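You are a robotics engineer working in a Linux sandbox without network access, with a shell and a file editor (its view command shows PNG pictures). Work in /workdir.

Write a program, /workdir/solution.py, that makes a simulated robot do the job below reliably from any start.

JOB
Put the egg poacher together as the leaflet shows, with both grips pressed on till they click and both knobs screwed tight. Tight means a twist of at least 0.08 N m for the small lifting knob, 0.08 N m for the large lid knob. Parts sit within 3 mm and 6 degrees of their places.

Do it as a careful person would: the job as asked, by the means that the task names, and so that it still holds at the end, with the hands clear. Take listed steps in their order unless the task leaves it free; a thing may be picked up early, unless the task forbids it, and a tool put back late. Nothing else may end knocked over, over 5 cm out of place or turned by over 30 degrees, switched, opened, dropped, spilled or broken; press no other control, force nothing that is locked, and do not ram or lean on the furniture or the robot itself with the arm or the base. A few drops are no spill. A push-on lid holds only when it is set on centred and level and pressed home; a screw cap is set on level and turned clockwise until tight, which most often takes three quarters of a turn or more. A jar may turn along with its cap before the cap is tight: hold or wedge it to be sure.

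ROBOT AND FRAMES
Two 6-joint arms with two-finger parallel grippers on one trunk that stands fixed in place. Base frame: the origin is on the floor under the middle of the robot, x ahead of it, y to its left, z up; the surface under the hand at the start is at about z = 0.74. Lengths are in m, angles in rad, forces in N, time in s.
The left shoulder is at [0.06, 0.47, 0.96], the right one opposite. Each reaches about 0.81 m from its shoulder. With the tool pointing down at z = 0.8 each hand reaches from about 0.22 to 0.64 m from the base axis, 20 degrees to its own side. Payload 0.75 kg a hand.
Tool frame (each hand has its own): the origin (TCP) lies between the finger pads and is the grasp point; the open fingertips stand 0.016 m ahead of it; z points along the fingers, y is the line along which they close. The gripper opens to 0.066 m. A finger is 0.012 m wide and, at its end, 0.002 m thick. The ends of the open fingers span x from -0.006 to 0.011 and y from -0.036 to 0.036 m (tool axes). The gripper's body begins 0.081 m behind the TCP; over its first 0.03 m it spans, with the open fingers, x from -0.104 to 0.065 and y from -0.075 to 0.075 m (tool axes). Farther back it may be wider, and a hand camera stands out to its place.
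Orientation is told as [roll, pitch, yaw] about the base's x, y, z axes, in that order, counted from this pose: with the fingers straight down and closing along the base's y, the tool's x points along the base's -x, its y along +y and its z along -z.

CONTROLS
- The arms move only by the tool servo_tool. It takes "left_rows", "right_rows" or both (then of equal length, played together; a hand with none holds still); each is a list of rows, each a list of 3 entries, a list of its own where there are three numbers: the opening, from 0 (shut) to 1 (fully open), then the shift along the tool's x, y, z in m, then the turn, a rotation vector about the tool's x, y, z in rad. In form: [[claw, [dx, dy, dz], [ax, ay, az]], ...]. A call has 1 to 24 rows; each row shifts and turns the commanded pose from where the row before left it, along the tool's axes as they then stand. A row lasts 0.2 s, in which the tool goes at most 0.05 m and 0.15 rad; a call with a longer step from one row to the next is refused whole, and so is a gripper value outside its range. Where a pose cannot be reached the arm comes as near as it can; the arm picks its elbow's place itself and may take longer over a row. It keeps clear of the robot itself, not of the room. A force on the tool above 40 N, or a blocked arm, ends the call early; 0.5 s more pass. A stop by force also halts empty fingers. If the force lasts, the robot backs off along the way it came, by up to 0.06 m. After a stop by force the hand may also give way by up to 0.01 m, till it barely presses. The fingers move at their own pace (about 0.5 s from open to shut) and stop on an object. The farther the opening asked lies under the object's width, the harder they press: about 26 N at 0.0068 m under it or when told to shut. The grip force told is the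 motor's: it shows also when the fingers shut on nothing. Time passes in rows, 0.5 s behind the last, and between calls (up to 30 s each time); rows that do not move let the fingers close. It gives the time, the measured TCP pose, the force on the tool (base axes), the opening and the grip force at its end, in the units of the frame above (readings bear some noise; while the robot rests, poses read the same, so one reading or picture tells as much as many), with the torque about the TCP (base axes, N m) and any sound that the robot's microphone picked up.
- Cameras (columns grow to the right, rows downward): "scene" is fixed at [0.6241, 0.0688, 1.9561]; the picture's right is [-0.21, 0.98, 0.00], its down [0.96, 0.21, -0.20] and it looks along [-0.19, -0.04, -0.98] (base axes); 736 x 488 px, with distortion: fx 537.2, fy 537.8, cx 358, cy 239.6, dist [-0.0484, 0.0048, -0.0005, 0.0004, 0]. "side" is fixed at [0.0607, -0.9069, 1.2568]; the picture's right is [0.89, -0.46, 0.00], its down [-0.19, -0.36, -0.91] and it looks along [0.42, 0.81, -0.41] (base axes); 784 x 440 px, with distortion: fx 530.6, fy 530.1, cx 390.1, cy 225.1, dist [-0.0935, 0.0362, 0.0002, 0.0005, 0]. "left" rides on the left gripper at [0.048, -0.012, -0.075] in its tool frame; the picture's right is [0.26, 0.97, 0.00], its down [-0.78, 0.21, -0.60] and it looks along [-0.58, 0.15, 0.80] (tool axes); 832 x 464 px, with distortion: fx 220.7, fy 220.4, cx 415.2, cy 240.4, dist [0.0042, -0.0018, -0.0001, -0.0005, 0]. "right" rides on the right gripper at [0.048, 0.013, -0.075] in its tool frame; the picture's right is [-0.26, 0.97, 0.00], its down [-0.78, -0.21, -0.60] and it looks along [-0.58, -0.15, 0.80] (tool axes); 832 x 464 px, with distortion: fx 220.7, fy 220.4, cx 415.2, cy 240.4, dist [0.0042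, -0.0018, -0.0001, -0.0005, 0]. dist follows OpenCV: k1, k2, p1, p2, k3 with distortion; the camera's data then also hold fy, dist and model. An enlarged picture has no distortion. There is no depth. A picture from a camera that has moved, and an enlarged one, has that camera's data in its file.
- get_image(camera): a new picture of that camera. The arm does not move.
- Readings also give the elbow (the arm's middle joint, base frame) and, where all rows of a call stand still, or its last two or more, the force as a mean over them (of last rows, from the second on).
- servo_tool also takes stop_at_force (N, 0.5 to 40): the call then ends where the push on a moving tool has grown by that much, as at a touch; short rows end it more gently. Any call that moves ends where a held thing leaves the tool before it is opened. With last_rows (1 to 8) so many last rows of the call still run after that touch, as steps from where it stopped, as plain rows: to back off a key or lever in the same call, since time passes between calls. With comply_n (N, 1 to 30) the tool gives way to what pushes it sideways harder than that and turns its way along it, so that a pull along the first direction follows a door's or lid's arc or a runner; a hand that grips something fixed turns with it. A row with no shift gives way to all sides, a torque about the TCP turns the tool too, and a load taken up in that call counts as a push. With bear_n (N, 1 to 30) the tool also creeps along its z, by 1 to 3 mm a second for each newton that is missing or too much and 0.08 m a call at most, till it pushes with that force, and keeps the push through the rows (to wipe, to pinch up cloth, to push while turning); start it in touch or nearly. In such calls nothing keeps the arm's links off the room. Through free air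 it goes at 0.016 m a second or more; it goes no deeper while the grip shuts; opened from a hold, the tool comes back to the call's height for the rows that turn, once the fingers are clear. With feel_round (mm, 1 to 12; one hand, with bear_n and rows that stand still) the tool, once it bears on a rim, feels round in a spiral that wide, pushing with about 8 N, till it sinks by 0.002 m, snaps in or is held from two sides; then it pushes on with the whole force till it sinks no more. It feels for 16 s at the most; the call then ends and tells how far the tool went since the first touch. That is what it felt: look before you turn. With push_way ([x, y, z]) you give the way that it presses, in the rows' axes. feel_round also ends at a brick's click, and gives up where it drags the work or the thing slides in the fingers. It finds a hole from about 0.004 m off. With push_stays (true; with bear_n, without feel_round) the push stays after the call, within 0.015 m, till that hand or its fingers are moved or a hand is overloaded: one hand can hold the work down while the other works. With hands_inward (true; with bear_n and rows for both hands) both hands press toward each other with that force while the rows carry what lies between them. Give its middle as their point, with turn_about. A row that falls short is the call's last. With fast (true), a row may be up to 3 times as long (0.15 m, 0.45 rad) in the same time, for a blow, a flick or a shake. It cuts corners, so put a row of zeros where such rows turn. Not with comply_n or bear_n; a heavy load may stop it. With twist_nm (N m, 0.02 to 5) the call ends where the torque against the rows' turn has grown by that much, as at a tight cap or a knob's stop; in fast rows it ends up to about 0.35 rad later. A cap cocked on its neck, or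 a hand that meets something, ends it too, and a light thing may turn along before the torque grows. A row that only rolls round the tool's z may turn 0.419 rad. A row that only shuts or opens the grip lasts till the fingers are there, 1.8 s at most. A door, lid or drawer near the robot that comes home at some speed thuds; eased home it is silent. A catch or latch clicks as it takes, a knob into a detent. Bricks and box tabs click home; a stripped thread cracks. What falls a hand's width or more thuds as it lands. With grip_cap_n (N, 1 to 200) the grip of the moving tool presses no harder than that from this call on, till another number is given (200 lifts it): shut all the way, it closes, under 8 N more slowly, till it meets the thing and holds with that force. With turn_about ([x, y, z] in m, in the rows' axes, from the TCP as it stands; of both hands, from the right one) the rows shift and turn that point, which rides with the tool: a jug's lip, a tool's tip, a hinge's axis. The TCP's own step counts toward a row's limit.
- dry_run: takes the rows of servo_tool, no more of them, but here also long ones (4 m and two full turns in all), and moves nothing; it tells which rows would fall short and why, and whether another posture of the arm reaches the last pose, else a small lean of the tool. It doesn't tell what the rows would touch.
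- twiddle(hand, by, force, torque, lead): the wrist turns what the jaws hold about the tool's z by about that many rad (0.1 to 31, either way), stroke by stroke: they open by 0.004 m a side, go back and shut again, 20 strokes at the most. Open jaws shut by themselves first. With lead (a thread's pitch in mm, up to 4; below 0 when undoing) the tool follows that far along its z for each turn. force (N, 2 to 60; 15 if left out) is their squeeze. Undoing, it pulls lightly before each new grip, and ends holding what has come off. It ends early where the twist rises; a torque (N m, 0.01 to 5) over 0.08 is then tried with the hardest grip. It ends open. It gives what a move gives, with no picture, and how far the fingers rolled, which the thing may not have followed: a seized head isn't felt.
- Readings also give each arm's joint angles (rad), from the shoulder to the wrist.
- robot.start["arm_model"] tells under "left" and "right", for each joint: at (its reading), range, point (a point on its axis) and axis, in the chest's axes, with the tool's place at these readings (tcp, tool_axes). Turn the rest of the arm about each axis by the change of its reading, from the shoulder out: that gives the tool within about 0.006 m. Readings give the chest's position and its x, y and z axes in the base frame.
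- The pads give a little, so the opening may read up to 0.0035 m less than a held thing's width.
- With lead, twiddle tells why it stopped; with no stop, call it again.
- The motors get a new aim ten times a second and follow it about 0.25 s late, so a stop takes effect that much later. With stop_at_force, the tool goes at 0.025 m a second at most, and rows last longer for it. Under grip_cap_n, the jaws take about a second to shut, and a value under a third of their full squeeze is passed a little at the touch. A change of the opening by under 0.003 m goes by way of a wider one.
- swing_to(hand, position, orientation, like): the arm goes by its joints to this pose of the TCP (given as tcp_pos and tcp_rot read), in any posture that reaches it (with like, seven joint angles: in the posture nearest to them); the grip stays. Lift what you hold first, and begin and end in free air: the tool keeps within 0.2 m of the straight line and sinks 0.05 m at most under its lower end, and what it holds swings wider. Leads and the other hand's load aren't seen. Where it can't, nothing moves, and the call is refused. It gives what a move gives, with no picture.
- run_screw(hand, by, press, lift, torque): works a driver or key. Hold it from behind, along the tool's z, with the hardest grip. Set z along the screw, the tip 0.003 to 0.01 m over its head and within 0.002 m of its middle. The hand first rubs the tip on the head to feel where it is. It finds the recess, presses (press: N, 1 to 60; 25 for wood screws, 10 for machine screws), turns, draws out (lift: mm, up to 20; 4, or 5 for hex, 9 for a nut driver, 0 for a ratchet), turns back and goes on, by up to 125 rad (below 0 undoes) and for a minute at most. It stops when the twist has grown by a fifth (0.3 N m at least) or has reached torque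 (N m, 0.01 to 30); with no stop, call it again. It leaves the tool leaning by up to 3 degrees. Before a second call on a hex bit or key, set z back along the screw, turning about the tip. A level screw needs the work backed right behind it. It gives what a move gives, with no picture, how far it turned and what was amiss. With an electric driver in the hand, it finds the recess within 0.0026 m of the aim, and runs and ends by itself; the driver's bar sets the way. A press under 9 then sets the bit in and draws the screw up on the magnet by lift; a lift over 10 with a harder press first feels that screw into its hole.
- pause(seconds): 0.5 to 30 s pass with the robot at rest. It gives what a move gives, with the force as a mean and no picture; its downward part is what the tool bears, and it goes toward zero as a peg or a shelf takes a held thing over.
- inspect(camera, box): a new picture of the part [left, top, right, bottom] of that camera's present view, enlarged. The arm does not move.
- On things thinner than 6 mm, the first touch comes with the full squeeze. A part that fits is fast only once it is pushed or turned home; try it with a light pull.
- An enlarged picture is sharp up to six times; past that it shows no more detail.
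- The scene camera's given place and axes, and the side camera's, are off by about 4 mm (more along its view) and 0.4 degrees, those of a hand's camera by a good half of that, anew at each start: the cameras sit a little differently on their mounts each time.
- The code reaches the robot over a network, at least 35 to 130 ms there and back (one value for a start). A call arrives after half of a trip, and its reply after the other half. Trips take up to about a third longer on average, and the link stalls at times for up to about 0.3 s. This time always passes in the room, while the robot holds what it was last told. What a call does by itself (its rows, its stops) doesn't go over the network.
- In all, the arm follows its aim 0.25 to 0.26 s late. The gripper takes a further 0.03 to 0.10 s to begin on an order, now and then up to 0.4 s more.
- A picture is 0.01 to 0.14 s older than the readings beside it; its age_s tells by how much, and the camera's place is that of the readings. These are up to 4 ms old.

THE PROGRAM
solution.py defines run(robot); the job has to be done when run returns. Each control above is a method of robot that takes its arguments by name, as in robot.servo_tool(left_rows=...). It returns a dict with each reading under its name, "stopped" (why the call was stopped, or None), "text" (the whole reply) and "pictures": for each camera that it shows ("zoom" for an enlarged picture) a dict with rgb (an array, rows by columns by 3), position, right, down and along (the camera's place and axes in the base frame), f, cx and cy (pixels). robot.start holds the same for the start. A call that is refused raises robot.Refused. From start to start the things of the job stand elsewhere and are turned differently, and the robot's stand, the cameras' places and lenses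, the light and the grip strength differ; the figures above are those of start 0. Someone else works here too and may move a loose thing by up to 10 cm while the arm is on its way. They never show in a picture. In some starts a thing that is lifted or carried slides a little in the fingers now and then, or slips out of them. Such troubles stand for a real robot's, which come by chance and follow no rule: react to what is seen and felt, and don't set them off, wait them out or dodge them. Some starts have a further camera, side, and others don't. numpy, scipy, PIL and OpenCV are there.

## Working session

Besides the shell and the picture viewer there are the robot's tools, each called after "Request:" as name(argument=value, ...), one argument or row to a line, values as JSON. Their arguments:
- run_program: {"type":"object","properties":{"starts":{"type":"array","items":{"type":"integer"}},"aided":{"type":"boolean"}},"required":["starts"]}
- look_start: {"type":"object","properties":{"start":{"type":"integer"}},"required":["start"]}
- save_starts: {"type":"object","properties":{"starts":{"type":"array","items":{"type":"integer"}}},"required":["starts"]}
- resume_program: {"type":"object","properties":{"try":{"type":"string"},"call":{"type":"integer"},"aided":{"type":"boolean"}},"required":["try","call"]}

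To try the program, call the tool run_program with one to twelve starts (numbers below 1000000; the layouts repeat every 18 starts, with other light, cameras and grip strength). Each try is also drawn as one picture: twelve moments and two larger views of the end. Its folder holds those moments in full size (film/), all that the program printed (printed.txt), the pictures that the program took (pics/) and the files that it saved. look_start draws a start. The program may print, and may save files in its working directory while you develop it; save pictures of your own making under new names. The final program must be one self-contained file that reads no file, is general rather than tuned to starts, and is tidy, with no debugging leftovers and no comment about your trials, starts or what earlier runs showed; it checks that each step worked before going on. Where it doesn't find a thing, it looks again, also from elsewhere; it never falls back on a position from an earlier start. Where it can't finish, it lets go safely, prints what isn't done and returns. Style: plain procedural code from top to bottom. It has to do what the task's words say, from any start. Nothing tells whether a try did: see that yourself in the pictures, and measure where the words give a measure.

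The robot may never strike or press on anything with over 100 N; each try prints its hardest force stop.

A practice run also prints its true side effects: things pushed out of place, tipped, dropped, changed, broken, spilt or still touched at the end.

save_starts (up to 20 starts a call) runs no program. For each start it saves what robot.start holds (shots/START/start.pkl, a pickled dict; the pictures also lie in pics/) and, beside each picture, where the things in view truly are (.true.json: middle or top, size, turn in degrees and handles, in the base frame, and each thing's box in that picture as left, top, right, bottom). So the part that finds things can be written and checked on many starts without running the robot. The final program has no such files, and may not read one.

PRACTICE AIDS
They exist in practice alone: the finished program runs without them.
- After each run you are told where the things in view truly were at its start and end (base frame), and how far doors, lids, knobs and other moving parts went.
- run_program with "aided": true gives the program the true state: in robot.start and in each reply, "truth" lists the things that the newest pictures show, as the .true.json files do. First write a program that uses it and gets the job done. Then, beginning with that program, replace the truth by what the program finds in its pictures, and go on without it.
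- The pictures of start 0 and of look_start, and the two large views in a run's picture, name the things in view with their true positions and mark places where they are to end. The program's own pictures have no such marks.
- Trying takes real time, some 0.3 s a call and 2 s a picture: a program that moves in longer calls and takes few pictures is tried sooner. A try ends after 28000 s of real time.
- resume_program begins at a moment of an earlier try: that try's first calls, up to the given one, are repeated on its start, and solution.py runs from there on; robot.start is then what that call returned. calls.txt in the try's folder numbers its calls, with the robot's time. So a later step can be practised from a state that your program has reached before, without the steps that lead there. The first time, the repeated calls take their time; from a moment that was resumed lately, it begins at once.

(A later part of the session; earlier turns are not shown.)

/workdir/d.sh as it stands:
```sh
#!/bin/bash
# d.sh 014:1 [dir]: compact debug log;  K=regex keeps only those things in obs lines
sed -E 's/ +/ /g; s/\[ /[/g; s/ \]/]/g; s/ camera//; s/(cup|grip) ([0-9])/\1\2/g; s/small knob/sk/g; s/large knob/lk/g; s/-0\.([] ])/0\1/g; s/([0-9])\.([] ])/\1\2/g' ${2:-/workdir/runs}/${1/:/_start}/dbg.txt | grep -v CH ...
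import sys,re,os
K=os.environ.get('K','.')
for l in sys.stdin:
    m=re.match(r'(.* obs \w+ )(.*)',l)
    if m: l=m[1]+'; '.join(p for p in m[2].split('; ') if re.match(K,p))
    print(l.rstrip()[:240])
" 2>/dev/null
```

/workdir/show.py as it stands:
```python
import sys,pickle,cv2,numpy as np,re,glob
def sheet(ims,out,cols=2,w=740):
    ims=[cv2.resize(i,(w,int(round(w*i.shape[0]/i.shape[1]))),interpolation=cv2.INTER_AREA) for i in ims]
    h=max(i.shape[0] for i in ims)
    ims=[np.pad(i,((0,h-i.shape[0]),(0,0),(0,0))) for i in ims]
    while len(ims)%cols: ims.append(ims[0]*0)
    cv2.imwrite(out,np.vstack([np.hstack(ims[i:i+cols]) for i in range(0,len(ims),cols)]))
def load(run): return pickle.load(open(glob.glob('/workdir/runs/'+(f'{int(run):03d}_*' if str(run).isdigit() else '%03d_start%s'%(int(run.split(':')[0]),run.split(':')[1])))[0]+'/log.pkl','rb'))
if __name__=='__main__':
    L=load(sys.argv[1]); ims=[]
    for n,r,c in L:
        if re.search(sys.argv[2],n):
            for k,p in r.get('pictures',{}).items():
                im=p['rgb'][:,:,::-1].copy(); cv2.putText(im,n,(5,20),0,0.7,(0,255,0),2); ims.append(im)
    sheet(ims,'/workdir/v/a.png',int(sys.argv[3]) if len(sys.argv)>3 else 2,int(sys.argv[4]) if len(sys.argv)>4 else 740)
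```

Request:
run_program(
  starts=[1,2,7,8,10,15],
)

```text
start 1: the program ran to its end; ended at 2643 s after 2243 calls; force stops 0; side effects: none; picture: runs/015_start1/film.png
truly, at the start (base frame, m): poaching pan middle [0.508, 0.005, 0.784], turned -90.0 degrees; cup plate middle [0.483, 0.431, 0.764], turned 87.0 degrees; poaching cup middle [0.298, 0.341, 0.776], turned 153.0 degrees; poaching cup middle [0.336, 0.222, 0.776], turned 90.0 degrees; poaching cup middle [0.336, 0.122, 0.776], turned 90.0 degrees; poaching cup middle [0.334, -0.108, 0.776], turned -90.0 degrees; poaching cup middle [0.333, -0.208, 0.776], turned -90.0 degrees; poaching cup middle [0.332, -0.308, 0.776], turned -90.0 degrees; poacher lid middle [0.538, -0.396, 0.787], turned -20.0 degrees; pan grip middle [0.31, 0.437, 0.763], turned 13.0 degrees; pan grip middle [0.272, -0.474, 0.751], turned -174.0 degrees; small lifting knob middle [0.316, 0.021, 0.765], turned 178.0 degrees; large lid knob middle [0.332, -0.029, 0.766], turned -90.0 degrees; long beech board middle [0.463, 0.006, 0.746], turned -90.0 degrees
truly, at the end (base frame, m): poaching pan middle [0.502, -0.006, 0.784], turned -92.0 degrees; cup plate middle [0.502, -0.005, 0.811], turned -32.0 degrees; poaching cup middle [0.466, 0.061, 0.799], turned 117.0 degrees; poaching cup middle [0.542, 0.059, 0.799], turned 58.0 degrees; poaching cup middle [0.578, -0.007, 0.799], turned -1.0 degrees; poaching cup middle [0.464, -0.072, 0.799], turned -122.0 degrees; poaching cup middle [0.426, -0.002, 0.799], turned 176.0 degrees; poaching cup middle [0.539, -0.072, 0.799], turned -61.0 degrees; poacher lid middle [0.503, -0.006, 0.844], turned -59.0 degrees; pan grip middle [0.508, 0.144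, 0.814], turned -93.0 degrees; pan grip middle [0.496, -0.156, 0.814], turned 88.0 degrees; small lifting knob middle [0.502, -0.005, 0.827], turned 26.0 degrees; large lid knob middle [0.503, -0.006, 0.884], turned -103.0 degrees
Trying again: the cup 3 lies otherwise than planned.
Trying again: the cup 3 lies otherwise than planned.
Trying again: the cup 5 lies otherwise than planned.
Trying again: the cups do not sit true.
Trying again: the cups do not sit true.
The poacher is put together.

start 2: the program ran to its end; ended at 888 s after 670 calls; force stops 0; side effects: none; picture: runs/015_start2/film.png
truly, at the start (base frame, m): poaching pan middle [0.554, 0.006, 0.784], turned 82.0 degrees; cup plate middle [0.562, 0.35, 0.764], turned 94.0 degrees; poaching cup middle [0.319, 0.497, 0.764], turned -32.0 degrees; poaching cup middle [0.335, 0.214, 0.776], turned 92.0 degrees; poaching cup middle [0.338, 0.114, 0.776], turned 92.0 degrees; poaching cup middle [0.349, -0.071, 0.776], turned 165.0 degrees; poaching cup middle [0.347, -0.216, 0.776], turned -88.0 degrees; poaching cup middle [0.35, -0.316, 0.776], turned -88.0 degrees; poacher lid middle [0.581, -0.385, 0.786], turned 116.0 degrees; pan grip middle [0.391, 0.383, 0.763], turned 55.0 degrees; pan grip middle [0.327, -0.431, 0.763], turned -33.0 degrees; small lifting knob middle [0.344, 0.293, 0.765], turned 74.0 degrees; large lid knob middle [0.319, 0.029, 0.766], turned 58.0 degrees; long beech board middle [0.469, 0.002, 0.746], turned -88.0 degrees
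truly, at the end (base frame, m): poaching pan middle [0.545, 0.012, 0.784], turned 82.0 degrees; cup plate middle [0.545, 0.011, 0.811], turned 24.0 degrees; poaching cup middle [0.59, 0.072, 0.799], turned 52.0 degrees; poaching cup middle [0.514, 0.082, 0.799], turned 115.0 degrees; poaching cup middle [0.619, 0.003, 0.799], turned -4.0 degrees; poaching cup middle [0.573, -0.059, 0.799], turned -66.0 degrees; poaching cup middle [0.469, 0.019, 0.799], turned 177.0 degrees; poaching cup middle [0.5, -0.05, 0.799], turned -127.0 degrees; poacher lid middle [0.545, 0.012, 0.844], turned -163.0 degrees; pan grip middle [0.565, 0.16, 0.814], turned -98.0 degrees; pan grip middle [0.525, -0.137, 0.814], turned 82.0 degrees; small lifting knob middle [0.545, 0.011, 0.827], turned 53.0 degrees; large lid knob middle [0.545, 0.012, 0.884], turned 44.0 degrees
The poacher is put together.

start 7: the program ran to its end; ended at 1522 s after 1264 calls; force stops 0; side effects: none; picture: runs/015_start7/film.png
truly, at the start (base frame, m): poaching pan middle [0.529, 0.025, 0.784], turned -88.0 degrees; cup plate middle [0.522, 0.34, 0.764], turned -88.0 degrees; poaching cup middle [0.319, 0.507, 0.764], turned 106.0 degrees; poaching cup middle [0.349, 0.235, 0.776], turned 92.0 degrees; poaching cup middle [0.324, 0.097, 0.776], turned -17.0 degrees; poaching cup middle [0.359, -0.095, 0.776], turned -88.0 degrees; poaching cup middle [0.397, -0.19, 0.776], turned 177.0 degrees; poaching cup middle [0.372, -0.319, 0.776], turned 85.0 degrees; poacher lid middle [0.568, -0.4, 0.786], turned 92.0 degrees; pan grip middle [0.329, 0.389, 0.763], turned 43.0 degrees; pan grip middle [0.364, -0.452, 0.759], turned 152.0 degrees; small lifting knob middle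 [0.47, -0.182, 0.765], turned 49.0 degrees; large lid knob middle [0.329, -0.013, 0.766], turned 113.0 degrees; long beech board middle [0.484, 0.024, 0.746], turned -88.0 degrees
truly, at the end (base frame, m): poaching pan middle [0.504, 0.034, 0.784], turned -92.0 degrees; cup plate middle [0.503, 0.034, 0.811], turned 89.0 degrees; poaching cup middle [0.428, 0.035, 0.799], turned -177.0 degrees; poaching cup middle [0.467, 0.1, 0.799], turned 118.0 degrees; poaching cup middle [0.542, 0.1, 0.799], turned 60.0 degrees; poaching cup middle [0.464, -0.032, 0.799], turned -121.0 degrees; poaching cup middle [0.541, -0.032, 0.799], turned -63.0 degrees; poaching cup middle [0.581, 0.034, 0.799], turned -1.0 degrees; poacher lid middle [0.503, 0.034, 0.844], turned 140.0 degrees; pan grip middle [0.51, 0.184, 0.814], turned -93.0 degrees; pan grip middle [0.498, -0.116, 0.814], turned -92.0 degrees; small lifting knob middle [0.503, 0.034, 0.827], turned -73.0 degrees; large lid knob middle [0.503, 0.034, 0.884], turned 62.0 degrees
Trying again: the fingers missed the plate.
Trying again: stopped in row 14 (left hand): the held thing left the tool; the commanded pose is now the measured one.
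Trying again: the cups do not sit true.
The poacher is put together.

start 8: the program ran to its end; ended at 1400 s after 1120 calls; force stops 0; side effects: none; picture: runs/015_start8/film.png
truly, at the start (base frame, m): poaching pan middle [0.524, 0.062, 0.784], turned -90.0 degrees; cup plate middle [0.599, 0.44, 0.764], turned 86.0 degrees; poaching cup middle [0.351, 0.377, 0.776], turned 90.0 degrees; poaching cup middle [0.337, 0.276, 0.776], turned 106.0 degrees; poaching cup middle [0.351, 0.177, 0.776], turned 90.0 degrees; poaching cup middle [0.351, -0.053, 0.776], turned -90.0 degrees; poaching cup middle [0.351, -0.153, 0.776], turned -90.0 degrees; poaching cup middle [0.351, -0.253, 0.776], turned -90.0 degrees; poacher lid middle [0.529, -0.309, 0.787], turned -1.0 degrees; pan grip middle [0.377, 0.487, 0.763], turned 178.0 degrees; pan grip middle [0.314, -0.406, 0.759], turned 131.0 degrees; small lifting knob middle [0.278, -0.066, 0.753], turned 89.0 degrees; large lid knob middle [0.312, 0.042, 0.766], turned 43.0 degrees; long beech board middle [0.479, 0.062, 0.746], turned -90.0 degrees
truly, at the end (base frame, m): poaching pan middle [0.505, 0.079, 0.784], turned -93.0 degrees; cup plate middle [0.504, 0.078, 0.811], turned -33.0 degrees; poaching cup middle [0.429, 0.082, 0.799], turned 176.0 degrees; poaching cup middle [0.469, 0.146, 0.799], turned 119.0 degrees; poaching cup middle [0.543, 0.142, 0.799], turned 57.0 degrees; poaching cup middle [0.539, 0.01, 0.799], turned -61.0 degrees; poaching cup middle [0.463, 0.015, 0.799], turned -124.0 degrees; poaching cup middle [0.579, 0.074, 0.799], turned -4.0 degrees; poacher lid middle [0.505, 0.078, 0.844], turned 63.0 degrees; pan grip middle [0.512, 0.229, 0.814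], turned -93.0 degrees; pan grip middle [0.497, -0.071, 0.814], turned -93.0 degrees; small lifting knob middle [0.504, 0.078, 0.827], turned 57.0 degrees; large lid knob middle [0.505, 0.078, 0.884], turned 15.0 degrees
Trying again: the cups do not sit true.
The poacher is put together.

start 10: the program ran to its end; ended at 915 s after 715 calls; force stops 1, the hardest at 40 N; side effects: none; picture: runs/015_start10/film.png
truly, at the start (base frame, m): poaching pan middle [0.522, 0.021, 0.784], turned -92.0 degrees; cup plate middle [0.587, 0.421, 0.764], turned -50.0 degrees; poaching cup middle [0.36, 0.342, 0.776], turned 88.0 degrees; poaching cup middle [0.357, 0.242, 0.776], turned 88.0 degrees; poaching cup middle [0.329, 0.15, 0.776], turned 18.0 degrees; poaching cup middle [0.345, -0.088, 0.776], turned -92.0 degrees; poaching cup middle [0.341, -0.188, 0.776], turned -92.0 degrees; poaching cup middle [0.338, -0.288, 0.776], turned -92.0 degrees; poacher lid middle [0.511, -0.297, 0.787], turned -92.0 degrees; pan grip middle [0.376, 0.486, 0.761], turned 157.0 degrees; pan grip middle [0.338, -0.378, 0.763], turned -92.0 degrees; small lifting knob middle [0.323, 0.052, 0.765], turned -26.0 degrees; large lid knob middle [0.346, -0.009, 0.766], turned -92.0 degrees; long beech board middle [0.477, 0.023, 0.746], turned -92.0 degrees
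truly, at the end (base frame, m): poaching pan middle [0.572, 0.216, 0.784], turned -82.0 degrees; cup plate middle [0.57, 0.215, 0.811], turned 158.0 degrees; poaching cup middle [0.523, 0.274, 0.799], turned 128.0 degrees; poaching cup middle [0.598, 0.285, 0.799], turned 69.0 degrees; poaching cup middle [0.645, 0.226, 0.799], turned 7.0 degrees; poaching cup middle [0.541, 0.144, 0.799], turned -111.0 degrees; poaching cup middle [0.495, 0.204, 0.799], turned -172.0 degrees; poaching cup middle [0.617, 0.155, 0.799], turned -53.0 degrees; poacher lid middle [0.445, -0.355, 0.787], turned -95.0 degrees; pan grip middle [0.551, 0.365, 0.814], turned 97.0 degrees; pan grip middle [0.592, 0.068, 0.814], turned 98.0 degrees; small lifting knob middle [0.57, 0.215, 0.827], turned -123.0 degrees; large lid knob middle [0.346, -0.009, 0.766], turned -92.0 degrees
Trying again: the lid is not where it was.
Trying again: the lid is not where it was.
Trying again: the lid lies otherwise than planned.
Trying again: the lid is not where it should be.
Trying again: stopped in row 5 (right hand): the force on the tool passed its limit at 40 N (the readings are from after the stop); the commanded pose is now the measured one.
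Trying again: no hand can bring the lid to its place.
Trying again: no hand can bring the lid to its place.
Trying again: no hand can bring the lid to its place.
Trying again: no hand can bring the lid to its place.
Stopped: no hand can bring the lid to its place. Not done: putting on the lid, screwing on the lid knob, centring the lid.

start 15: the program ran to its end; ended at 1107 s after 850 calls; force stops 0; side effects: none; picture: runs/015_start15/film.png
truly, at the start (base frame, m): poaching pan middle [0.565, 0.025, 0.784], turned -90.0 degrees; cup plate middle [0.592, 0.437, 0.764], turned -178.0 degrees; poaching cup middle [0.392, 0.304, 0.776], turned -61.0 degrees; poaching cup middle [0.519, 0.26, 0.776], turned -98.0 degrees; poaching cup middle [0.358, 0.177, 0.776], turned 126.0 degrees; poaching cup middle [0.392, -0.09, 0.776], turned -90.0 degrees; poaching cup middle [0.371, -0.197, 0.776], turned -30.0 degrees; poaching cup middle [0.392, -0.29, 0.776], turned -90.0 degrees; poacher lid middle [0.605, -0.347, 0.787], turned -101.0 degrees; pan grip middle [0.356, 0.497, 0.753], turned -59.0 degrees; pan grip middle [0.373, -0.447, 0.758], turned -60.0 degrees; small lifting knob middle [0.618, 0.225, 0.765], turned -92.0 degrees; large lid knob middle [0.354, -0.005, 0.766], turned 14.0 degrees; long beech board middle [0.52, 0.025, 0.746], turned -90.0 degrees
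truly, at the end (base frame, m): poaching pan middle [0.557, 0.029, 0.784], turned -91.0 degrees; cup plate middle [0.556, 0.028, 0.811], turned -90.0 degrees; poaching cup middle [0.518, -0.038, 0.799], turned -115.0 degrees; poaching cup middle [0.595, -0.038, 0.799], turned -60.0 degrees; poaching cup middle [0.48, 0.027, 0.799], turned -180.0 degrees; poaching cup middle [0.632, 0.028, 0.799], turned 0.0 degrees; poaching cup middle [0.517, 0.094, 0.799], turned 122.0 degrees; poaching cup middle [0.593, 0.093, 0.799], turned 61.0 degrees; poacher lid middle [0.557, 0.029, 0.844], turned -145.0 degrees; pan grip middle [0.56, 0.179, 0.814], turned -91.0 degrees; pan grip middle [0.554, -0.121, 0.814], turned 90.0 degrees; small lifting knob middle [0.556, 0.028, 0.827], turned 16.0 degrees; large lid knob middle [0.557, 0.029, 0.884], turned -49.0 degrees
The poacher is put together.
```

```bash
cd /workdir && cp -r src src_v3 && K='lid|pan' ./d.sh 015:10 | sed -n '/STEP fit_cover lid/,$p' | head -150
```

```text
[501 675s] STEP fit_cover lid
[501 675s] PLAN lid right cost 0.6 pitch 35
[503 680s] obs sceneZ lid 0.07/7
[504 680s] obs right lid 0.14/4
[504 680s] MISHAP the lid is not where it was
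[509 688s] cand lid 0.91 [497 -244 752] 0
[509 688s] find lid 0.91 (array([470., -212., 825]), 0, 0, 45)
[511 688s] PLAN lid right cost 0.6 pitch 35
[514 695s] obs sceneZ pan 0.98/1; lid 0.53/8 d[14.2 -10.3 -36.6 4.8 -0.4 0.1]
[515 695s] obs right pan 0.82/3; lid 0.17/3
[515 695s] MISHAP the lid is not where it was
[519 701s] cand lid 0.92 [497 -244 752] 0
[519 701s] find lid 0.92 (array([470., -212., 825]), 0, 0, 45)
[521 701s] PLAN lid right cost 0.6 pitch 35
[524 708s] obs sceneZ pan 0.97/1; lid 0.65/7 d[21 -25.7 -62.1 -0.2 -0.4 0]
[525 708s] obs right pan 0.82/3; lid 0.81/3 d[6.2 -9.1 -11.2 2 0.6 0.1]
[525 708s] MISHAP the lid lies otherwise than planned
[531 714s] PLAN lid right cost 0.6 pitch 35
[534 721s] obs sceneZ lid 0.91/7 d[-0.4 3.1 -0.2 -1.8 -0.3 0.3]
[535 721s] obs right lid 0.85/4
[537 723s] obs sceneZ pan 0.97/1; lid 0.88/6
[538 723s] obs right pan 0.61/1; lid 0.84/4
[542 728s] obs sceneZ pan 0.97/1; lid 0.92/6
[543 728s] obs right pan 0.52/1; lid 0.86/2
[543 728s] inhand [-0.63 0 -0.26 -0.04 -0.3 -0.02] 0.021
[545 733s] obs sceneZ pan 0.06/2; lid 0.19/6
[546 733s] obs right pan 0.22/1; lid 0.19/3
[546 733s] MISHAP the lid is not where it should be
[548 737s] >> servo_tool stopped in row 5 (right hand): the force on the tool passed its limit at 40 N (the readings are from after the stop); the commanded pose is now the measured one []
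[548 738s] MISHAP stopped in row 5 (right hand): the force on the tool passed its limit at 40 N (the readings are from after the stop); the commanded pose is now the measured one
[552 743s] cand pan 0.91 [569 216 752] 0
[552 743s] find pan 0.91 (array([569., 216., 752]), -82, 0, 12)
[553 743s] REST lid right cost 0.0 [441.88 -355.35 752] 31 0
[553 743s] inhand [0 0 0 0 0 0] 0.0212
[556 751s] obs sceneZ lid 0.98/6 d[-6.9 -22.9 2.1 -22 6.6 1.2]
[557 751s] obs right lid 0.84/4
[559 754s] obs sceneZ lid 0.96/7
[560 754s] obs right lid 0.79/4
[561 755s] lined d [-1.9 1.2 10.4 0.5 0.3 0.5] F [0.2, -0.4, -1.3] [0.03, 0.02, 0.07] w 0.0212
[562 756s] enter d [1 0.4 6.7 0.5 -0.2 -0.2] F [1.5, 0.1, -2.0] [0.04, 0.05, 0.06] w 0.0212
[563 757s] push0 d [-0.5 0.8 0.2 0.6 0 -0.2] F [-1.8, 0.3, 0.7] [-0.13, 0.07, 0.01] w 0.0212
[568 764s] cand lid 0.95 [442 -355 751] 0
[568 764s] find lid 0.95 (array([441., -355., 752]), 0, 0, 12)
[570 764s] MISHAP no hand can bring the lid to its place
[574 764s] REST lid right cost 0.0 [441.89 -355.37 752] 0 0
[577 776s] obs sceneZ lid 0.95/6
[578 776s] obs right lid 0.74/5
[581 779s] obs sceneZ lid 0.95/7
[582 779s] obs right lid 0.84/3
[587 784s] obs sceneZ lid 0.97/7 d[0.8 0.9 0.4 0.3 -0.8 0]
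[588 784s] obs right lid 0.84/2
[588 784s] inhand [-0.21 0.1 0.06 -0.04 -0.61 -0.01] 0.0215
[590 786s] obs sceneZ lid 0.97/7
[591 786s] obs right lid 0.89/2
[593 787s] obs sceneZ lid 0.97/7
[594 787s] obs right lid 0.90/2
[596 790s] lined d [1.5 -0.8 10.4 -0.1 0 -0.4] F [1.2, -0.5, -2.2] [0.04, 0.02, 0.02] w 0.0215
[597 791s] enter d [-0.4 0.7 7 0.3 0 0] F [0.3, 0.3, -2.5] [-0.03, 0.01, -0.07] w 0.0215
[598 792s] push0 d [-0.9 1 0.3 0.3 0.1 -0.1] F [0.8, 0.6, -1.9] [-0.03, 0.03, 0.0] w 0.0215
[604 801s] cand lid 0.95 [441 -355 751] 0
[604 801s] find lid 0.95 (array([441., -354., 752]), 0, 0, 12)
[606 801s] MISHAP no hand can bring the lid to its place
[610 801s] REST lid right cost 0.0 [441.9 -355.39 752] 0 0
[613 812s] obs sceneZ lid 0.95/7 d[0.3 -0.5 -0.8 0 0 0]
[614 812s] obs right lid 0.74/5
[616 814s] obs sceneZ lid 0.97/7
[617 814s] obs right lid 0.79/3
[623 820s] obs sceneZ lid 0.98/7
[624 820s] obs right lid 0.85/2
[624 820s] inhand [-0.76 0.2 -0.35 -0.07 -0.35 0.11] 0.0213
[626 822s] obs sceneZ lid 0.97/7
[627 822s] obs right lid 0.90/2
[629 824s] obs sceneZ lid 0.96/7
[630 824s] obs right lid 0.91/2
[632 826s] lined d [0.6 0.5 9.8 0.2 -0.2 0.2] F [-0.3, 0.9, -2.5] [0.02, 0.03, 0.05] w 0.0213
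[633 828s] enter d [-0.7 0.2 6.2 0.2 -0.1 0.1] F [0.6, 0.1, -2.4] [0.0, 0.01, 0.06] w 0.0213
[634 829s] push0 d [-0.2 0.1 0.3 0.2 -0.2 0.1] F [1.0, 0.2, -2.4] [-0.02, 0.06, 0.07] w 0.0213
[640 837s] cand lid 0.94 [441 -355 751] 0
[640 837s] find lid 0.94 (array([441., -355., 752]), 0, 0, 12)
[642 837s] MISHAP no hand can bring the lid to its place
[646 837s] REST lid right cost 0.0 [441.93 -355.4 752] 0 0
[649 848s] obs sceneZ lid 0.95/7 d[0.3 -0.5 -0.9 0 0 0]
[650 848s] obs right lid 0.76/5
[652 850s] obs sceneZ lid 0.95/6
[653 850s] obs right lid 0.84/3
[659 856s] obs sceneZ lid 0.98/7
[660 856s] obs right lid 0.84/2
[660 856s] inhand [-0.61 0.12 -1.19 -0.02 -0.2 -0.27] 0.0214
[662 859s] obs sceneZ lid 0.97/7
[663 859s] obs right lid 0.91/2
[665 860s] obs sceneZ lid 0.97/7
[666 860s] obs right lid 0.90/2
[668 863s] lined d [-1.3 0 7.4 -0.1 0.3 0] F [6.4, 2.0, -5.6] [0.02, -0.01, -0.05] w 0.0214
[669 864s] push0 d [2.2 1.1 2.6 0 -0.5 0.1] F [1.0, -0.7, -2.4] [0.03, 0.03, -0.02] w 0.0214
[675 873s] cand lid 0.94 [444 -354 751] 0
[675 873s] find lid 0.94 (array([443., -354., 752]), 0, 0, 12)
[677 873s] MISHAP no hand can bring the lid to its place
[681 873s] REST lid right cost 0.0 [441.95 -355.41 752] 0 0
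[684 884s] obs sceneZ lid 0.95/7 d[0.3 -0.4 -0.9 0 0 0]
[685 884s] obs right lid 0.73/4
[688 887s] obs sceneZ lid 0.96/6
[689 887s] obs right lid 0.82/3
[695 893s] obs sceneZ lid 0.97/7
[696 893s] obs right lid 0.85/2
[696 893s] inhand [0.33 0.18 -0.27 -0.1 -0.06 0.02] 0.0213
[698 895s] obs sceneZ lid 0.97/7
[699 895s] obs right lid 0.91/2
[701 897s] obs sceneZ lid 0.98/7
[702 897s] obs right lid 0.89/2
[703 899s] lined d [1.3 1.5 9.9 0.2 -0.3 0.1] F [1.0, -0.8, -1.8] [0.0, 0.08, -0.08] w 0.0213
[704 900s] enter d [0.1 1 7.1 0.2 -0.3 0.1] F [0.7, 0.2, -2.5] [0.04, 0.05, -0.06] w 0.0213
[705 901s] push0 d [-0.8 0.8 -0.4 0.1 0 0.1] F [0.5, 0.7, -1.4] [-0.08, -0.05, -0.1] w 0.0213
[711 910s] cand lid 0.95 [441 -355 751] 0
[711 910s] find lid 0.95 (array([441., -354., 752]), 0, 0, 12)
[713 910s] MISHAP no hand can bring the lid to its place
[715 915s] FINAL plate [1.7 0.2 0.3 0.2]; grip1 [0.3 0.1 0.2 0]; grip2 [0.2 0.6 0.6 0.9]; cup1 [0.8 0.2 0.6 0.9]; cup2 [0.1 -0.6 1.6 0.5]; cup3 [0.5 -0.1 0.7 1.5]; cup4 [0.3 0.1 0.4 0.6]; cup5 [0.7 0.4 0.5 1.1]; cup6 [0.5 -0.2 0.4 0.4]; sk 
[715 915s] END real 1842 cpu 116
```

```bash
cd /workdir && cat pics.py raw.py && python3 raw.py 3 520 0.8 015:10:509,542,543,545,546,551
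```

```text
import sys,glob,cv2,re
from show import sheet
import os
if os.path.exists('/workdir/v/a.png'): os.remove('/workdir/v/a.png')
fs=sorted(f for f in glob.glob('/workdir/runs/%s/%s/*.*g'%(sys.argv[1].replace(':','_start'),sys.argv[2])) if re.search(sys.argv[3],f.split('/')[-1]))
ims=[]
for f in fs:
    im=cv2.imread(f); cv2.putText(im,f.split('/')[-1][:-4],(5,22),0,0.8,(0,255,0),2); ims.append(im)
print(len(fs)); sheet(ims,'/workdir/v/a.png',int(sys.argv[4]),int(sys.argv[5]))
"""raw.py cols width gamma RUN:start:call,call ... -> v/a.png"""
import sys,pickle,cv2,os,numpy as np
from show import sheet
if os.path.exists('v/a.png'): os.remove('v/a.png')
ims=[]
for a in sys.argv[4:]:
    r,s,cs=a.split(':'); cs=[int(c) for c in cs.split(',')]; f=open(f'runs/{r}_start{s}/rec.pkl','rb')
    for i in range(max(cs)+1):
        n,kw,rep=pickle.load(f)
        if i in cs:
            im=np.uint8(255*(cv2.imdecode(list(rep['pictures'].values())[0]['rgb'],1)[:,:,::-1]/255)**float(sys.argv[3])).copy()
            cv2.putText(im,f'{r}:{s}:{i}',(5,22),0,0.8,(0,255,0),2); ims.append(im)
sheet(ims,'v/a.png',int(sys.argv[1]),int(sys.argv[2]))
```

```bash
cd /workdir && for s in 1 2 7 8 15; do tail -2 runs/015_start$s/dbg.txt | cut -c1-420; grep -E 'STEP' runs/015_start$s/dbg.txt | tr '\n' ' '; echo; done
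```

```text
[2243 2643s] FINAL plate [1.3 0.2 0.1 1.1]; lid [0.8 0.6 0.1 0.5]; grip 1 [0.1 0.6 0.2 0.3]; grip 2 [0.2 0.3 0.3 0.1]; cup 1 [0.9 0.3 0.1 0.2]; cup 2 [1.4 0.3 0.1 2.7]; cup 3 [1.1 0.2 0.4 0.4]; cup 4 [0.1 0.3 0.4 2.6]; cup 5 [1.9 0.3 0.4 0.4]; cup 6 [0.6 0.3 0.1 0.2]; small knob [ 0.1 -0.3  0.1  0. ]; large knob [0.1 0.2 0.1 0. ] skew 1.1
[2243 2643s] END real 5540 cpu 393
[0 0s] STEP get_bearings [30 49s] STEP fit_grip grip 1 [73 96s] STEP fit_grip grip 2 [115 152s] STEP fit_cover plate [147 189s] STEP fit_knob small knob [274 440s] STEP fit_cups [2114 2444s] STEP fit_cover lid [2142 2474s] STEP fit_knob large knob [2225 2624s] STEP centre_lid 
[670 888s] FINAL plate [ 0.9 -0.1  0.2  1.1]; lid [0.8 0.5 0.2 1.6]; grip 1 [0.4 0.1 0.3 0.1]; grip 2 [0.2 0.8 0.5 0. ]; cup 1 [0.6 0.5 0.3 1.9]; cup 2 [2.1 0.4 0.2 0.3]; cup 3 [0.9 0.1 0.5 2.8]; cup 4 [0.9 0.1 0.2 0.4]; cup 5 [1.  0.3 0.3 2.2]; cup 6 [ 1.7 -0.1  0.4  0.1]; small knob [ 0.1 -0.2  0.2  0. ]; large knob [0.2 0.2 0.1 0. ] skew 1.1
[670 888s] END real 1912 cpu 89
[0 0s] STEP get_bearings [30 48s] STEP fit_grip grip 1 [63 88s] STEP fit_grip grip 2 [132 161s] STEP fit_cover plate [159 191s] STEP fit_knob small knob [299 434s] STEP fit_cups [536 690s] STEP fit_cover lid [577 736s] STEP fit_knob large knob [669 884s] STEP centre_lid 
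[1264 1522s] FINAL plate [1.4 0.1 0.2 1.2]; lid [1.4 0.9 0.1 2.8]; grip 1 [0.2 0.4 1.  0.2]; grip 2 [0.5 0.5 1.  0.5]; cup 1 [0.7 0.1 0.3 3. ]; cup 2 [0.4 0.1 0.1 1.3]; cup 3 [0.7 0.3 0.1 0.7]; cup 4 [ 0.9 -0.1  0.2  1.7]; cup 5 [0.7 0.3 0.3 2.4]; cup 6 [ 1.9 -0.   0.2  0.1]; small knob [ 0.1 -0.3  0.2  0. ]; large knob [0.1 0.  0.2 0. ] skew 1.2
[1264 1522s] END real 3508 cpu 200
[0 0s] STEP get_bearings [30 47s] STEP fit_grip grip 1 [59 82s] STEP fit_grip grip 2 [103 134s] STEP fit_cover plate [191 224s] STEP fit_knob small knob [339 482s] STEP fit_cups [1115 1306s] STEP fit_cover lid [1168 1362s] STEP fit_knob large knob [1251 1508s] STEP centre_lid 
[1120 1400s] FINAL plate [1.1 0.2 0.1 0.1]; lid [0.9 0.5 0.1 6. ]; grip 1 [0.4 0.4 1.1 0.2]; grip 2 [0.3 0.4 0.9 0.1]; cup 1 [0.8 0.8 0.4 1.4]; cup 2 [ 1.  -0.1  0.2  1. ]; cup 3 [0.2 0.  0.7 0.1]; cup 4 [0.6 0.2 0.1 0.7]; cup 5 [0.4 0.4 0.1 1.9]; cup 6 [ 1.7 -0.   0.   0.2]; small knob [ 0.1 -0.2  0.2  0. ]; large knob [0.1 0.3 0.1 0. ] skew 0.1
[1120 1400s] END real 3049 cpu 173
[0 0s] STEP get_bearings [30 48s] STEP fit_grip grip 1 [61 86s] STEP fit_grip grip 2 [125 160s] STEP fit_cover plate [158 200s] STEP fit_knob small knob [270 423s] STEP fit_cups [969 1177s] STEP fit_cover lid [1018 1232s] STEP fit_knob large knob [1106 1384s] STEP centre_lid 
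[850 1107s] FINAL plate [ 1.  -0.   0.1  1.3]; lid [0.6 0.3 0.2 0.7]; grip 1 [0.3 0.3 0.6 0.6]; grip 2 [0.3 0.4 0.8 0.1]; cup 1 [0.5 0.3 0.  0.2]; cup 2 [0.9 0.2 0.3 2. ]; cup 3 [1.  0.5 0.4 1.5]; cup 4 [0.1 0.4 0.2 0.2]; cup 5 [0.6 0.1 0.2 5.1]; cup 6 [1.3 0.5 1.6 0.3]; small knob [ 0.1 -0.2  0.1  0. ]; large knob [0.1 0.1 0.1 0. ] skew 1.3
[850 1107s] END real 2311 cpu 137
[0 0s] STEP get_bearings [30 48s] STEP fit_grip grip 1 [75 96s] STEP fit_grip grip 2 [147 189s] STEP fit_cover plate [188 233s] STEP fit_knob small knob [331 495s] STEP fit_cups [700 890s] STEP fit_cover lid [738 930s] STEP fit_knob large knob [836 1092s] STEP centre_lid 
```

View /workdir/v/a.png

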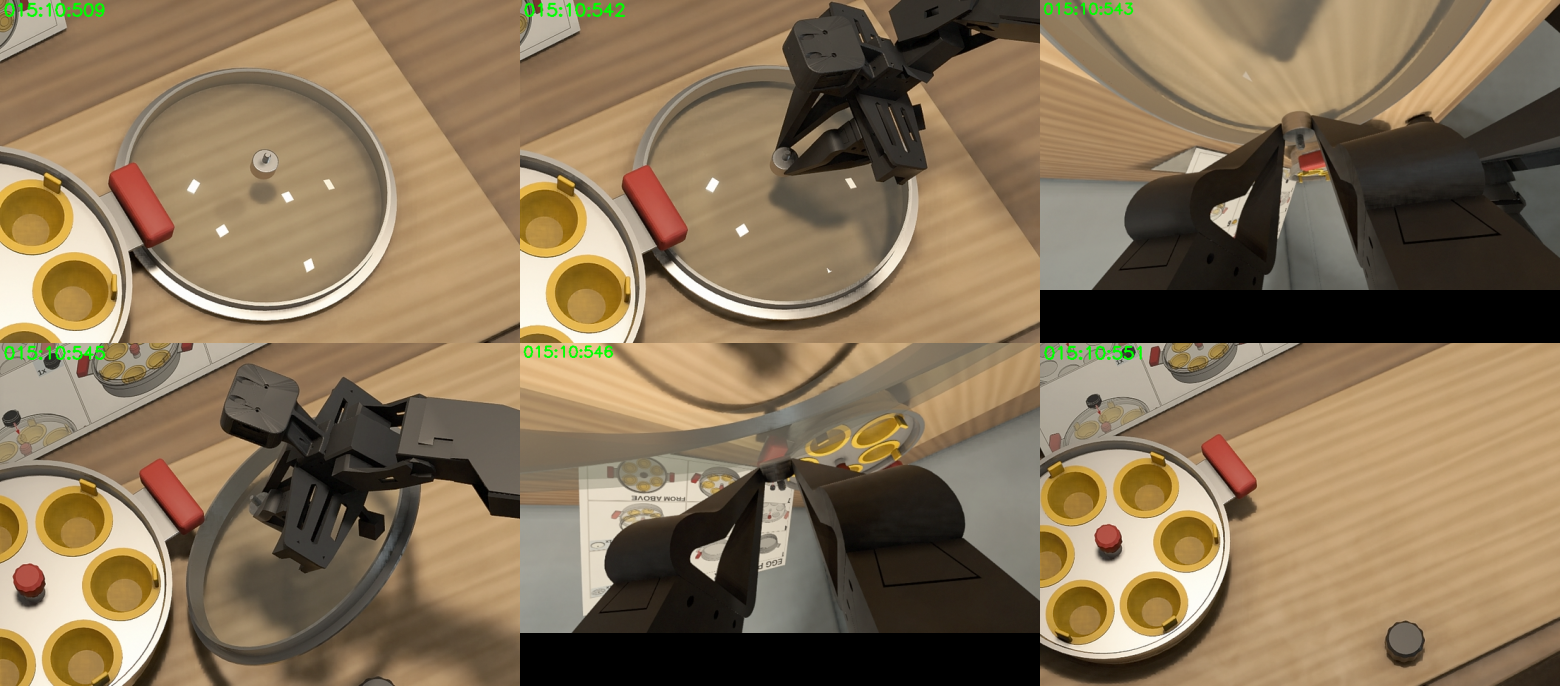

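```bash
cd /workdir && K='lid' ./d.sh 015:10 | grep -E 'lid|STEP' | head -40 | cut -c1-100; echo; K='xx' ./d.sh 015:1 | sed -n '/STEP fit_cups/,$p' | grep -E 'PLAN|MISS|MISHAP|plate left|CUPS|REST' | head -90 | cut -c1-170
```

```text
[0 0s] STEP get_bearings
[6 6s] cand lid 0.98 [518 -297 760] 0
[6 6s] find lid 0.98 (array([520., -300., 753]), 0, 0, 12)
[25 37s] obs right lid 0.88/7 d[0 -1 -0.8 0 0.4 0]
[27 40s] obs right lid 0.82/7 d[0.9 0.4 -0.4 0.2 -0.3 0.1]
[29 45s] obs right lid 0.80/4
[30 48s] STEP fit_grip grip1
[32 52s] obs right lid 0.32/4
[35 57s] obs right lid 0.05/4
[38 63s] obs right lid 0.05/2
[40 65s] obs right lid 0.01/1
[45 70s] obs right lid 0.00/2
[48 77s] obs sceneZ lid 0.00/0
[49 77s] obs right lid 0.04/2
[51 79s] obs sceneZ lid 0.00/0
[52 79s] obs right lid 0.02/2
[53 79s] obs rightZ lid 0.00/0
[62 90s] obs sceneZ lid 0.00/0
[63 90s] obs right lid 0.03/2
[63 90s] STEP fit_grip grip2
[94 137s] STEP fit_cover plate
[128 176s] STEP fit_knob sk
[244 398s] STEP fit_cups
[370 533s] obs right lid 0.12/3
[373 535s] obs right lid 0.14/2
[378 540s] obs right lid 0.09/1
[380 544s] obs sceneZ lid 0.03/0
[381 544s] obs right lid 0.12/1
[383 546s] obs sceneZ lid 0.05/0
[384 546s] obs right lid 0.11/1
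[394 557s] obs sceneZ lid 0.08/0
[395 557s] obs right lid 0.10/1
[398 561s] obs sceneZ lid 0.03/0
[399 561s] obs right lid 0.14/1
[402 569s] obs right lid 0.07/1
[405 571s] obs right lid 0.04/0
[411 577s] obs right lid 0.08/0
[414 581s] obs right lid 0.02/0
[417 582s] obs right lid 0.02/0
[426 591s] obs right lid 0.00/0

[283 449s] plate left 8.3 [1.57 -0.02 0.07 6.66]
[288 455s] plate left 0.3 [1.12 -0.03 0.05 0.29]
[291 457s] CUPS {'cup1': (np.float64(1.0), 'right'), 'cup2': (np.float64(1.3), 'right'), 'cup3': (np.float64(0.7), 'left'), 'cup4': (np.float64(0.6), 'left'), 'cup5': (np
[291 457s] PLAN cup6 left cost 0.6 pitch 25
[318 483s] MISS cup6 [0.6 0.2 0.09 0.26]
[318 483s] CUPS {'cup1': (np.float64(1.7), 'right'), 'cup2': (np.float64(1.3), 'right'), 'cup3': (np.float64(0.4), 'left'), 'cup4': (np.float64(0.4), 'left'), 'cup5': (np
[318 483s] PLAN cup3 left cost 0.4 pitch -5
[325 494s] MISHAP the cup3 lies otherwise than planned
[337 502s] CUPS {'cup1': (np.float64(1.7), 'right'), 'cup2': (np.float64(1.3), 'right'), 'cup3': (np.float64(0.4), 'left'), 'cup4': (np.float64(0.4), 'left'), 'cup5': (np
[337 502s] PLAN cup3 left cost 0.4 pitch -5
[341 510s] MISHAP the cup3 lies otherwise than planned
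[353 518s] CUPS {'cup1': (np.float64(1.7), 'right'), 'cup2': (np.float64(1.3), 'right'), 'cup3': (np.float64(0.4), 'left'), 'cup4': (np.float64(0.4), 'left'), 'cup5': (np
[353 518s] PLAN cup3 left cost 0.4 pitch -5
[403 569s] MISS cup3 [1.79 0.56 1.06 0.29]
[403 569s] CUPS {'cup1': (np.float64(1.1), 'right'), 'cup2': (np.float64(1.5), 'right'), 'cup4': (np.float64(0.7), 'left'), 'cup5': (np.float64(1.5), 'right')}
[403 569s] PLAN cup4 left cost 0.7 pitch -20
[441 611s] MISS cup4 [0.82 0.17 1.53 0.28]
[441 611s] CUPS {'cup1': (np.float64(1.8), 'right'), 'cup2': (np.float64(1.3), 'right'), 'cup5': (np.float64(1.3), 'right')}
[441 611s] PLAN cup5 right cost 1.3 pitch 25
[445 621s] MISHAP the cup5 lies otherwise than planned
[455 629s] CUPS {'cup1': (np.float64(1.8), 'right'), 'cup2': (np.float64(1.3), 'right'), 'cup5': (np.float64(1.3), 'right')}
[455 629s] PLAN cup5 right cost 1.3 pitch 25
[486 661s] MISS cup5 [0.65 0.1 0.22 0.41]
[486 661s] CUPS {'cup1': (np.float64(1.0), 'right'), 'cup2': (np.float64(1.0), 'right')}
[486 661s] PLAN cup2 right cost 1.0 pitch -10
[519 695s] MISS cup2 [1.31 -0.43 1.05 1.31]
[519 695s] CUPS {'cup1': (np.float64(inf), 'right')}
[529 710s] plate left 7.7 [4.13 -0.04 0.28 7.29]
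[534 716s] plate left 0.3 [3.27 -0.03 0.39 0.31]
[539 722s] plate left -0.8 [3.67 -0.16 0.27 0.75]
[544 727s] plate left -1.6 [3.32 -0.25 0.18 1.58]
[548 731s] plate left -1.4 [2.28 -0.21 0.1 1.41]
[562 749s] plate left -1.4 [3.92 -0.15 0.2 1.37]
[567 754s] plate left -1.0 [3.81 -0.17 0.19 1]
[571 758s] plate left -0.9 [2.34 -0.29 0.14 0.94]
[579 766s] plate left -1.2 [2.63 -0.08 0.32 1.2]
[584 772s] plate left -0.8 [2.77 0.06 0.38 0.76]
[588 776s] plate left -0.9 [2.75 0.08 0.38 0.9]
[592 780s] plate left -0.7 [2.78 0.09 0.46 0.69]
[604 792s] plate left -0.5 [1.48 0.05 0.57 0.49]
[608 795s] plate left -0.8 [0.99 0.08 0.6 0.83]
[611 798s] CUPS {'cup1': (np.float64(1.3), 'right'), 'cup5': (np.float64(18.6), 'right'), 'cup6': (inf, None)}
[611 798s] PLAN cup1 right cost 1.3 pitch 20
[676 863s] MISS cup1 [2.52 0.34 0.35 0.53]
[688 879s] plate left -0.1 [0.68 0.01 0.35 0.08]
[691 882s] CUPS {'cup1': (np.float64(14.6), 'right')}
[701 894s] plate left 4.3 [2.12 -0.02 0.48 4.26]
[707 901s] plate left 1.1 [3.31 -0.03 0.43 1.07]
[711 905s] plate left 0.1 [1.65 -0.07 0.47 0.11]
[714 907s] CUPS {'cup1': (np.float64(30.8), 'right'), 'cup2': (np.float64(17.7), 'left'), 'cup5': (np.float64(27.0), 'right'), 'cup6': (np.float64(12.3), 'right')}
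[723 920s] plate left 5.8 [1.36 -0.03 0.43 5.8]
[728 925s] plate left -0.9 [0.62 -0.09 0.32 0.9]
[731 928s] CUPS {'cup1': (np.float64(36.7), 'right'), 'cup5': (np.float64(26.6), 'left')}
[741 941s] plate left 4.5 [3.04 -0.16 0.12 4.53]
[745 946s] plate left 0.7 [0.04 -0.23 0.21 0.71]
[748 948s] CUPS {'cup1': (inf, None), 'cup3': (np.float64(36.1), 'right'), 'cup4': (np.float64(13.0), 'right'), 'cup5': (np.float64(34.4), 'left'), 'cup6': (np.float64(39
[757 960s] plate left 5.3 [1.67 -0.23 0.05 5.32]
[761 964s] plate left 1.4 [2.1 -0.62 0.11 1.37]
[765 968s] plate left 0.5 [2.45 -0.69 0.14 0.51]
[770 973s] plate left -0.1 [3.07 -0.63 0.15 0.12]
[774 977s] plate left -0.5 [1.63 -0.65 0.25 0.46]
[777 979s] CUPS {'cup1': (np.float64(9.1), 'left'), 'cup3': (inf, None), 'cup4': (np.float64(44.8), 'right'), 'cup5': (inf, None), 'cup6': (np.float64(13.0), 'left')}
[786 991s] plate left 4.4 [1.52 -0.25 0.18 4.4]
[791 996s] plate left 0.0 [1.07 -0.16 0.21 0.02]
[794 998s] CUPS {'cup1': (inf, None), 'cup2': (np.float64(37.2), 'right'), 'cup3': (np.float64(36.7), 'left'), 'cup4': (np.float64(28.1), 'right'), 'cup5': (inf, None), '
[794 998s] PLAN cup6 left cost 2.5 pitch 15
[827 1029s] MISS cup6 [2.76 0.27 0.2 0.52]
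[827 1029s] CUPS {'cup1': (inf, None), 'cup2': (np.float64(34.6), 'right'), 'cup3': (np.float64(18.0), 'left'), 'cup4': (np.float64(16.4), 'left'), 'cup5': (inf, None), '
[827 1029s] PLAN cup6 left cost 1.4 pitch 25
[858 1058s] MISS cup6 [1.88 0.15 0.35 0.51]
[858 1058s] CUPS {'cup1': (inf, None), 'cup2': (np.float64(36.8), 'right'), 'cup3': (np.float64(17.8), 'left'), 'cup4': (np.float64(22.0), 'left'), 'cup5': (inf, None)}
[868 1072s] plate left 4.4 [0.99 -0.05 0.12 4.45]
[873 1078s] plate left 0.5 [1.33 -0.05 0.25 0.47]
[876 1080s] CUPS {'cup1': (np.float64(26.5), 'right'), 'cup2': (np.float64(37.0), 'left'), 'cup3': (np.float64(19.7), 'left'), 'cup4': (np.float64(30.7), 'left'), 'cup5':
[886 1094s] plate left 3.8 [1.98 0.15 0.34 3.84]
[891 1099s] plate left 0.4 [0.93 0.12 0.38 0.36]
[894 1102s] CUPS {'cup1': (np.float64(34.1), 'right'), 'cup2': (np.float64(8.8), 'left'), 'cup3': (inf, None), 'cup4': (np.float64(1.6), 'left'), 'cup5': (np.float64(38.6
[894 1102s] PLAN cup4 left cost 1.6 pitch 25
[958 1162s] MISS cup4 [2.31 0.01 0.03 0.65]
[958 1162s] CUPS {'cup1': (inf, None), 'cup2': (np.float64(1.2), 'left'), 'cup3': (inf, None), 'cup4': (np.float64(1.6), 'left'), 'cup5': (np.float64(33.2), 'right')}
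[958 1162s] PLAN cup2 left cost 1.2 pitch -10
[1000 1205s] MISS cup2 [0.9 0.09 0.18 0.66]
[1000 1205s] CUPS {'cup1': (np.float64(32.7), 'right'), 'cup3': (inf, None), 'cup5': (np.float64(31.0), 'left')}
[1011 1223s] plate left 7.9 [1.75 0.03 0.12 7.1]
[1015 1229s] plate left 1.0 [1.04 -0.2 0.15 0.95]
[1018 1231s] CUPS {'cup1': (np.float64(40.2), 'right'), 'cup3': (inf, None), 'cup5': (np.float64(32.0), 'left')}
[1027 1243s] plate left 5.0 [1.6 -0.04 0.12 4.99]
[1032 1248s] plate left 0.4 [1.94 0.04 0.19 0.45]
[1036 1252s] plate left -0.1 [0.98 0.09 0.19 0.08]
[1039 1255s] CUPS {'cup1': (np.float64(39.9), 'left'), 'cup3': (np.float64(25.9), 'right'), 'cup5': (inf, None)}
```

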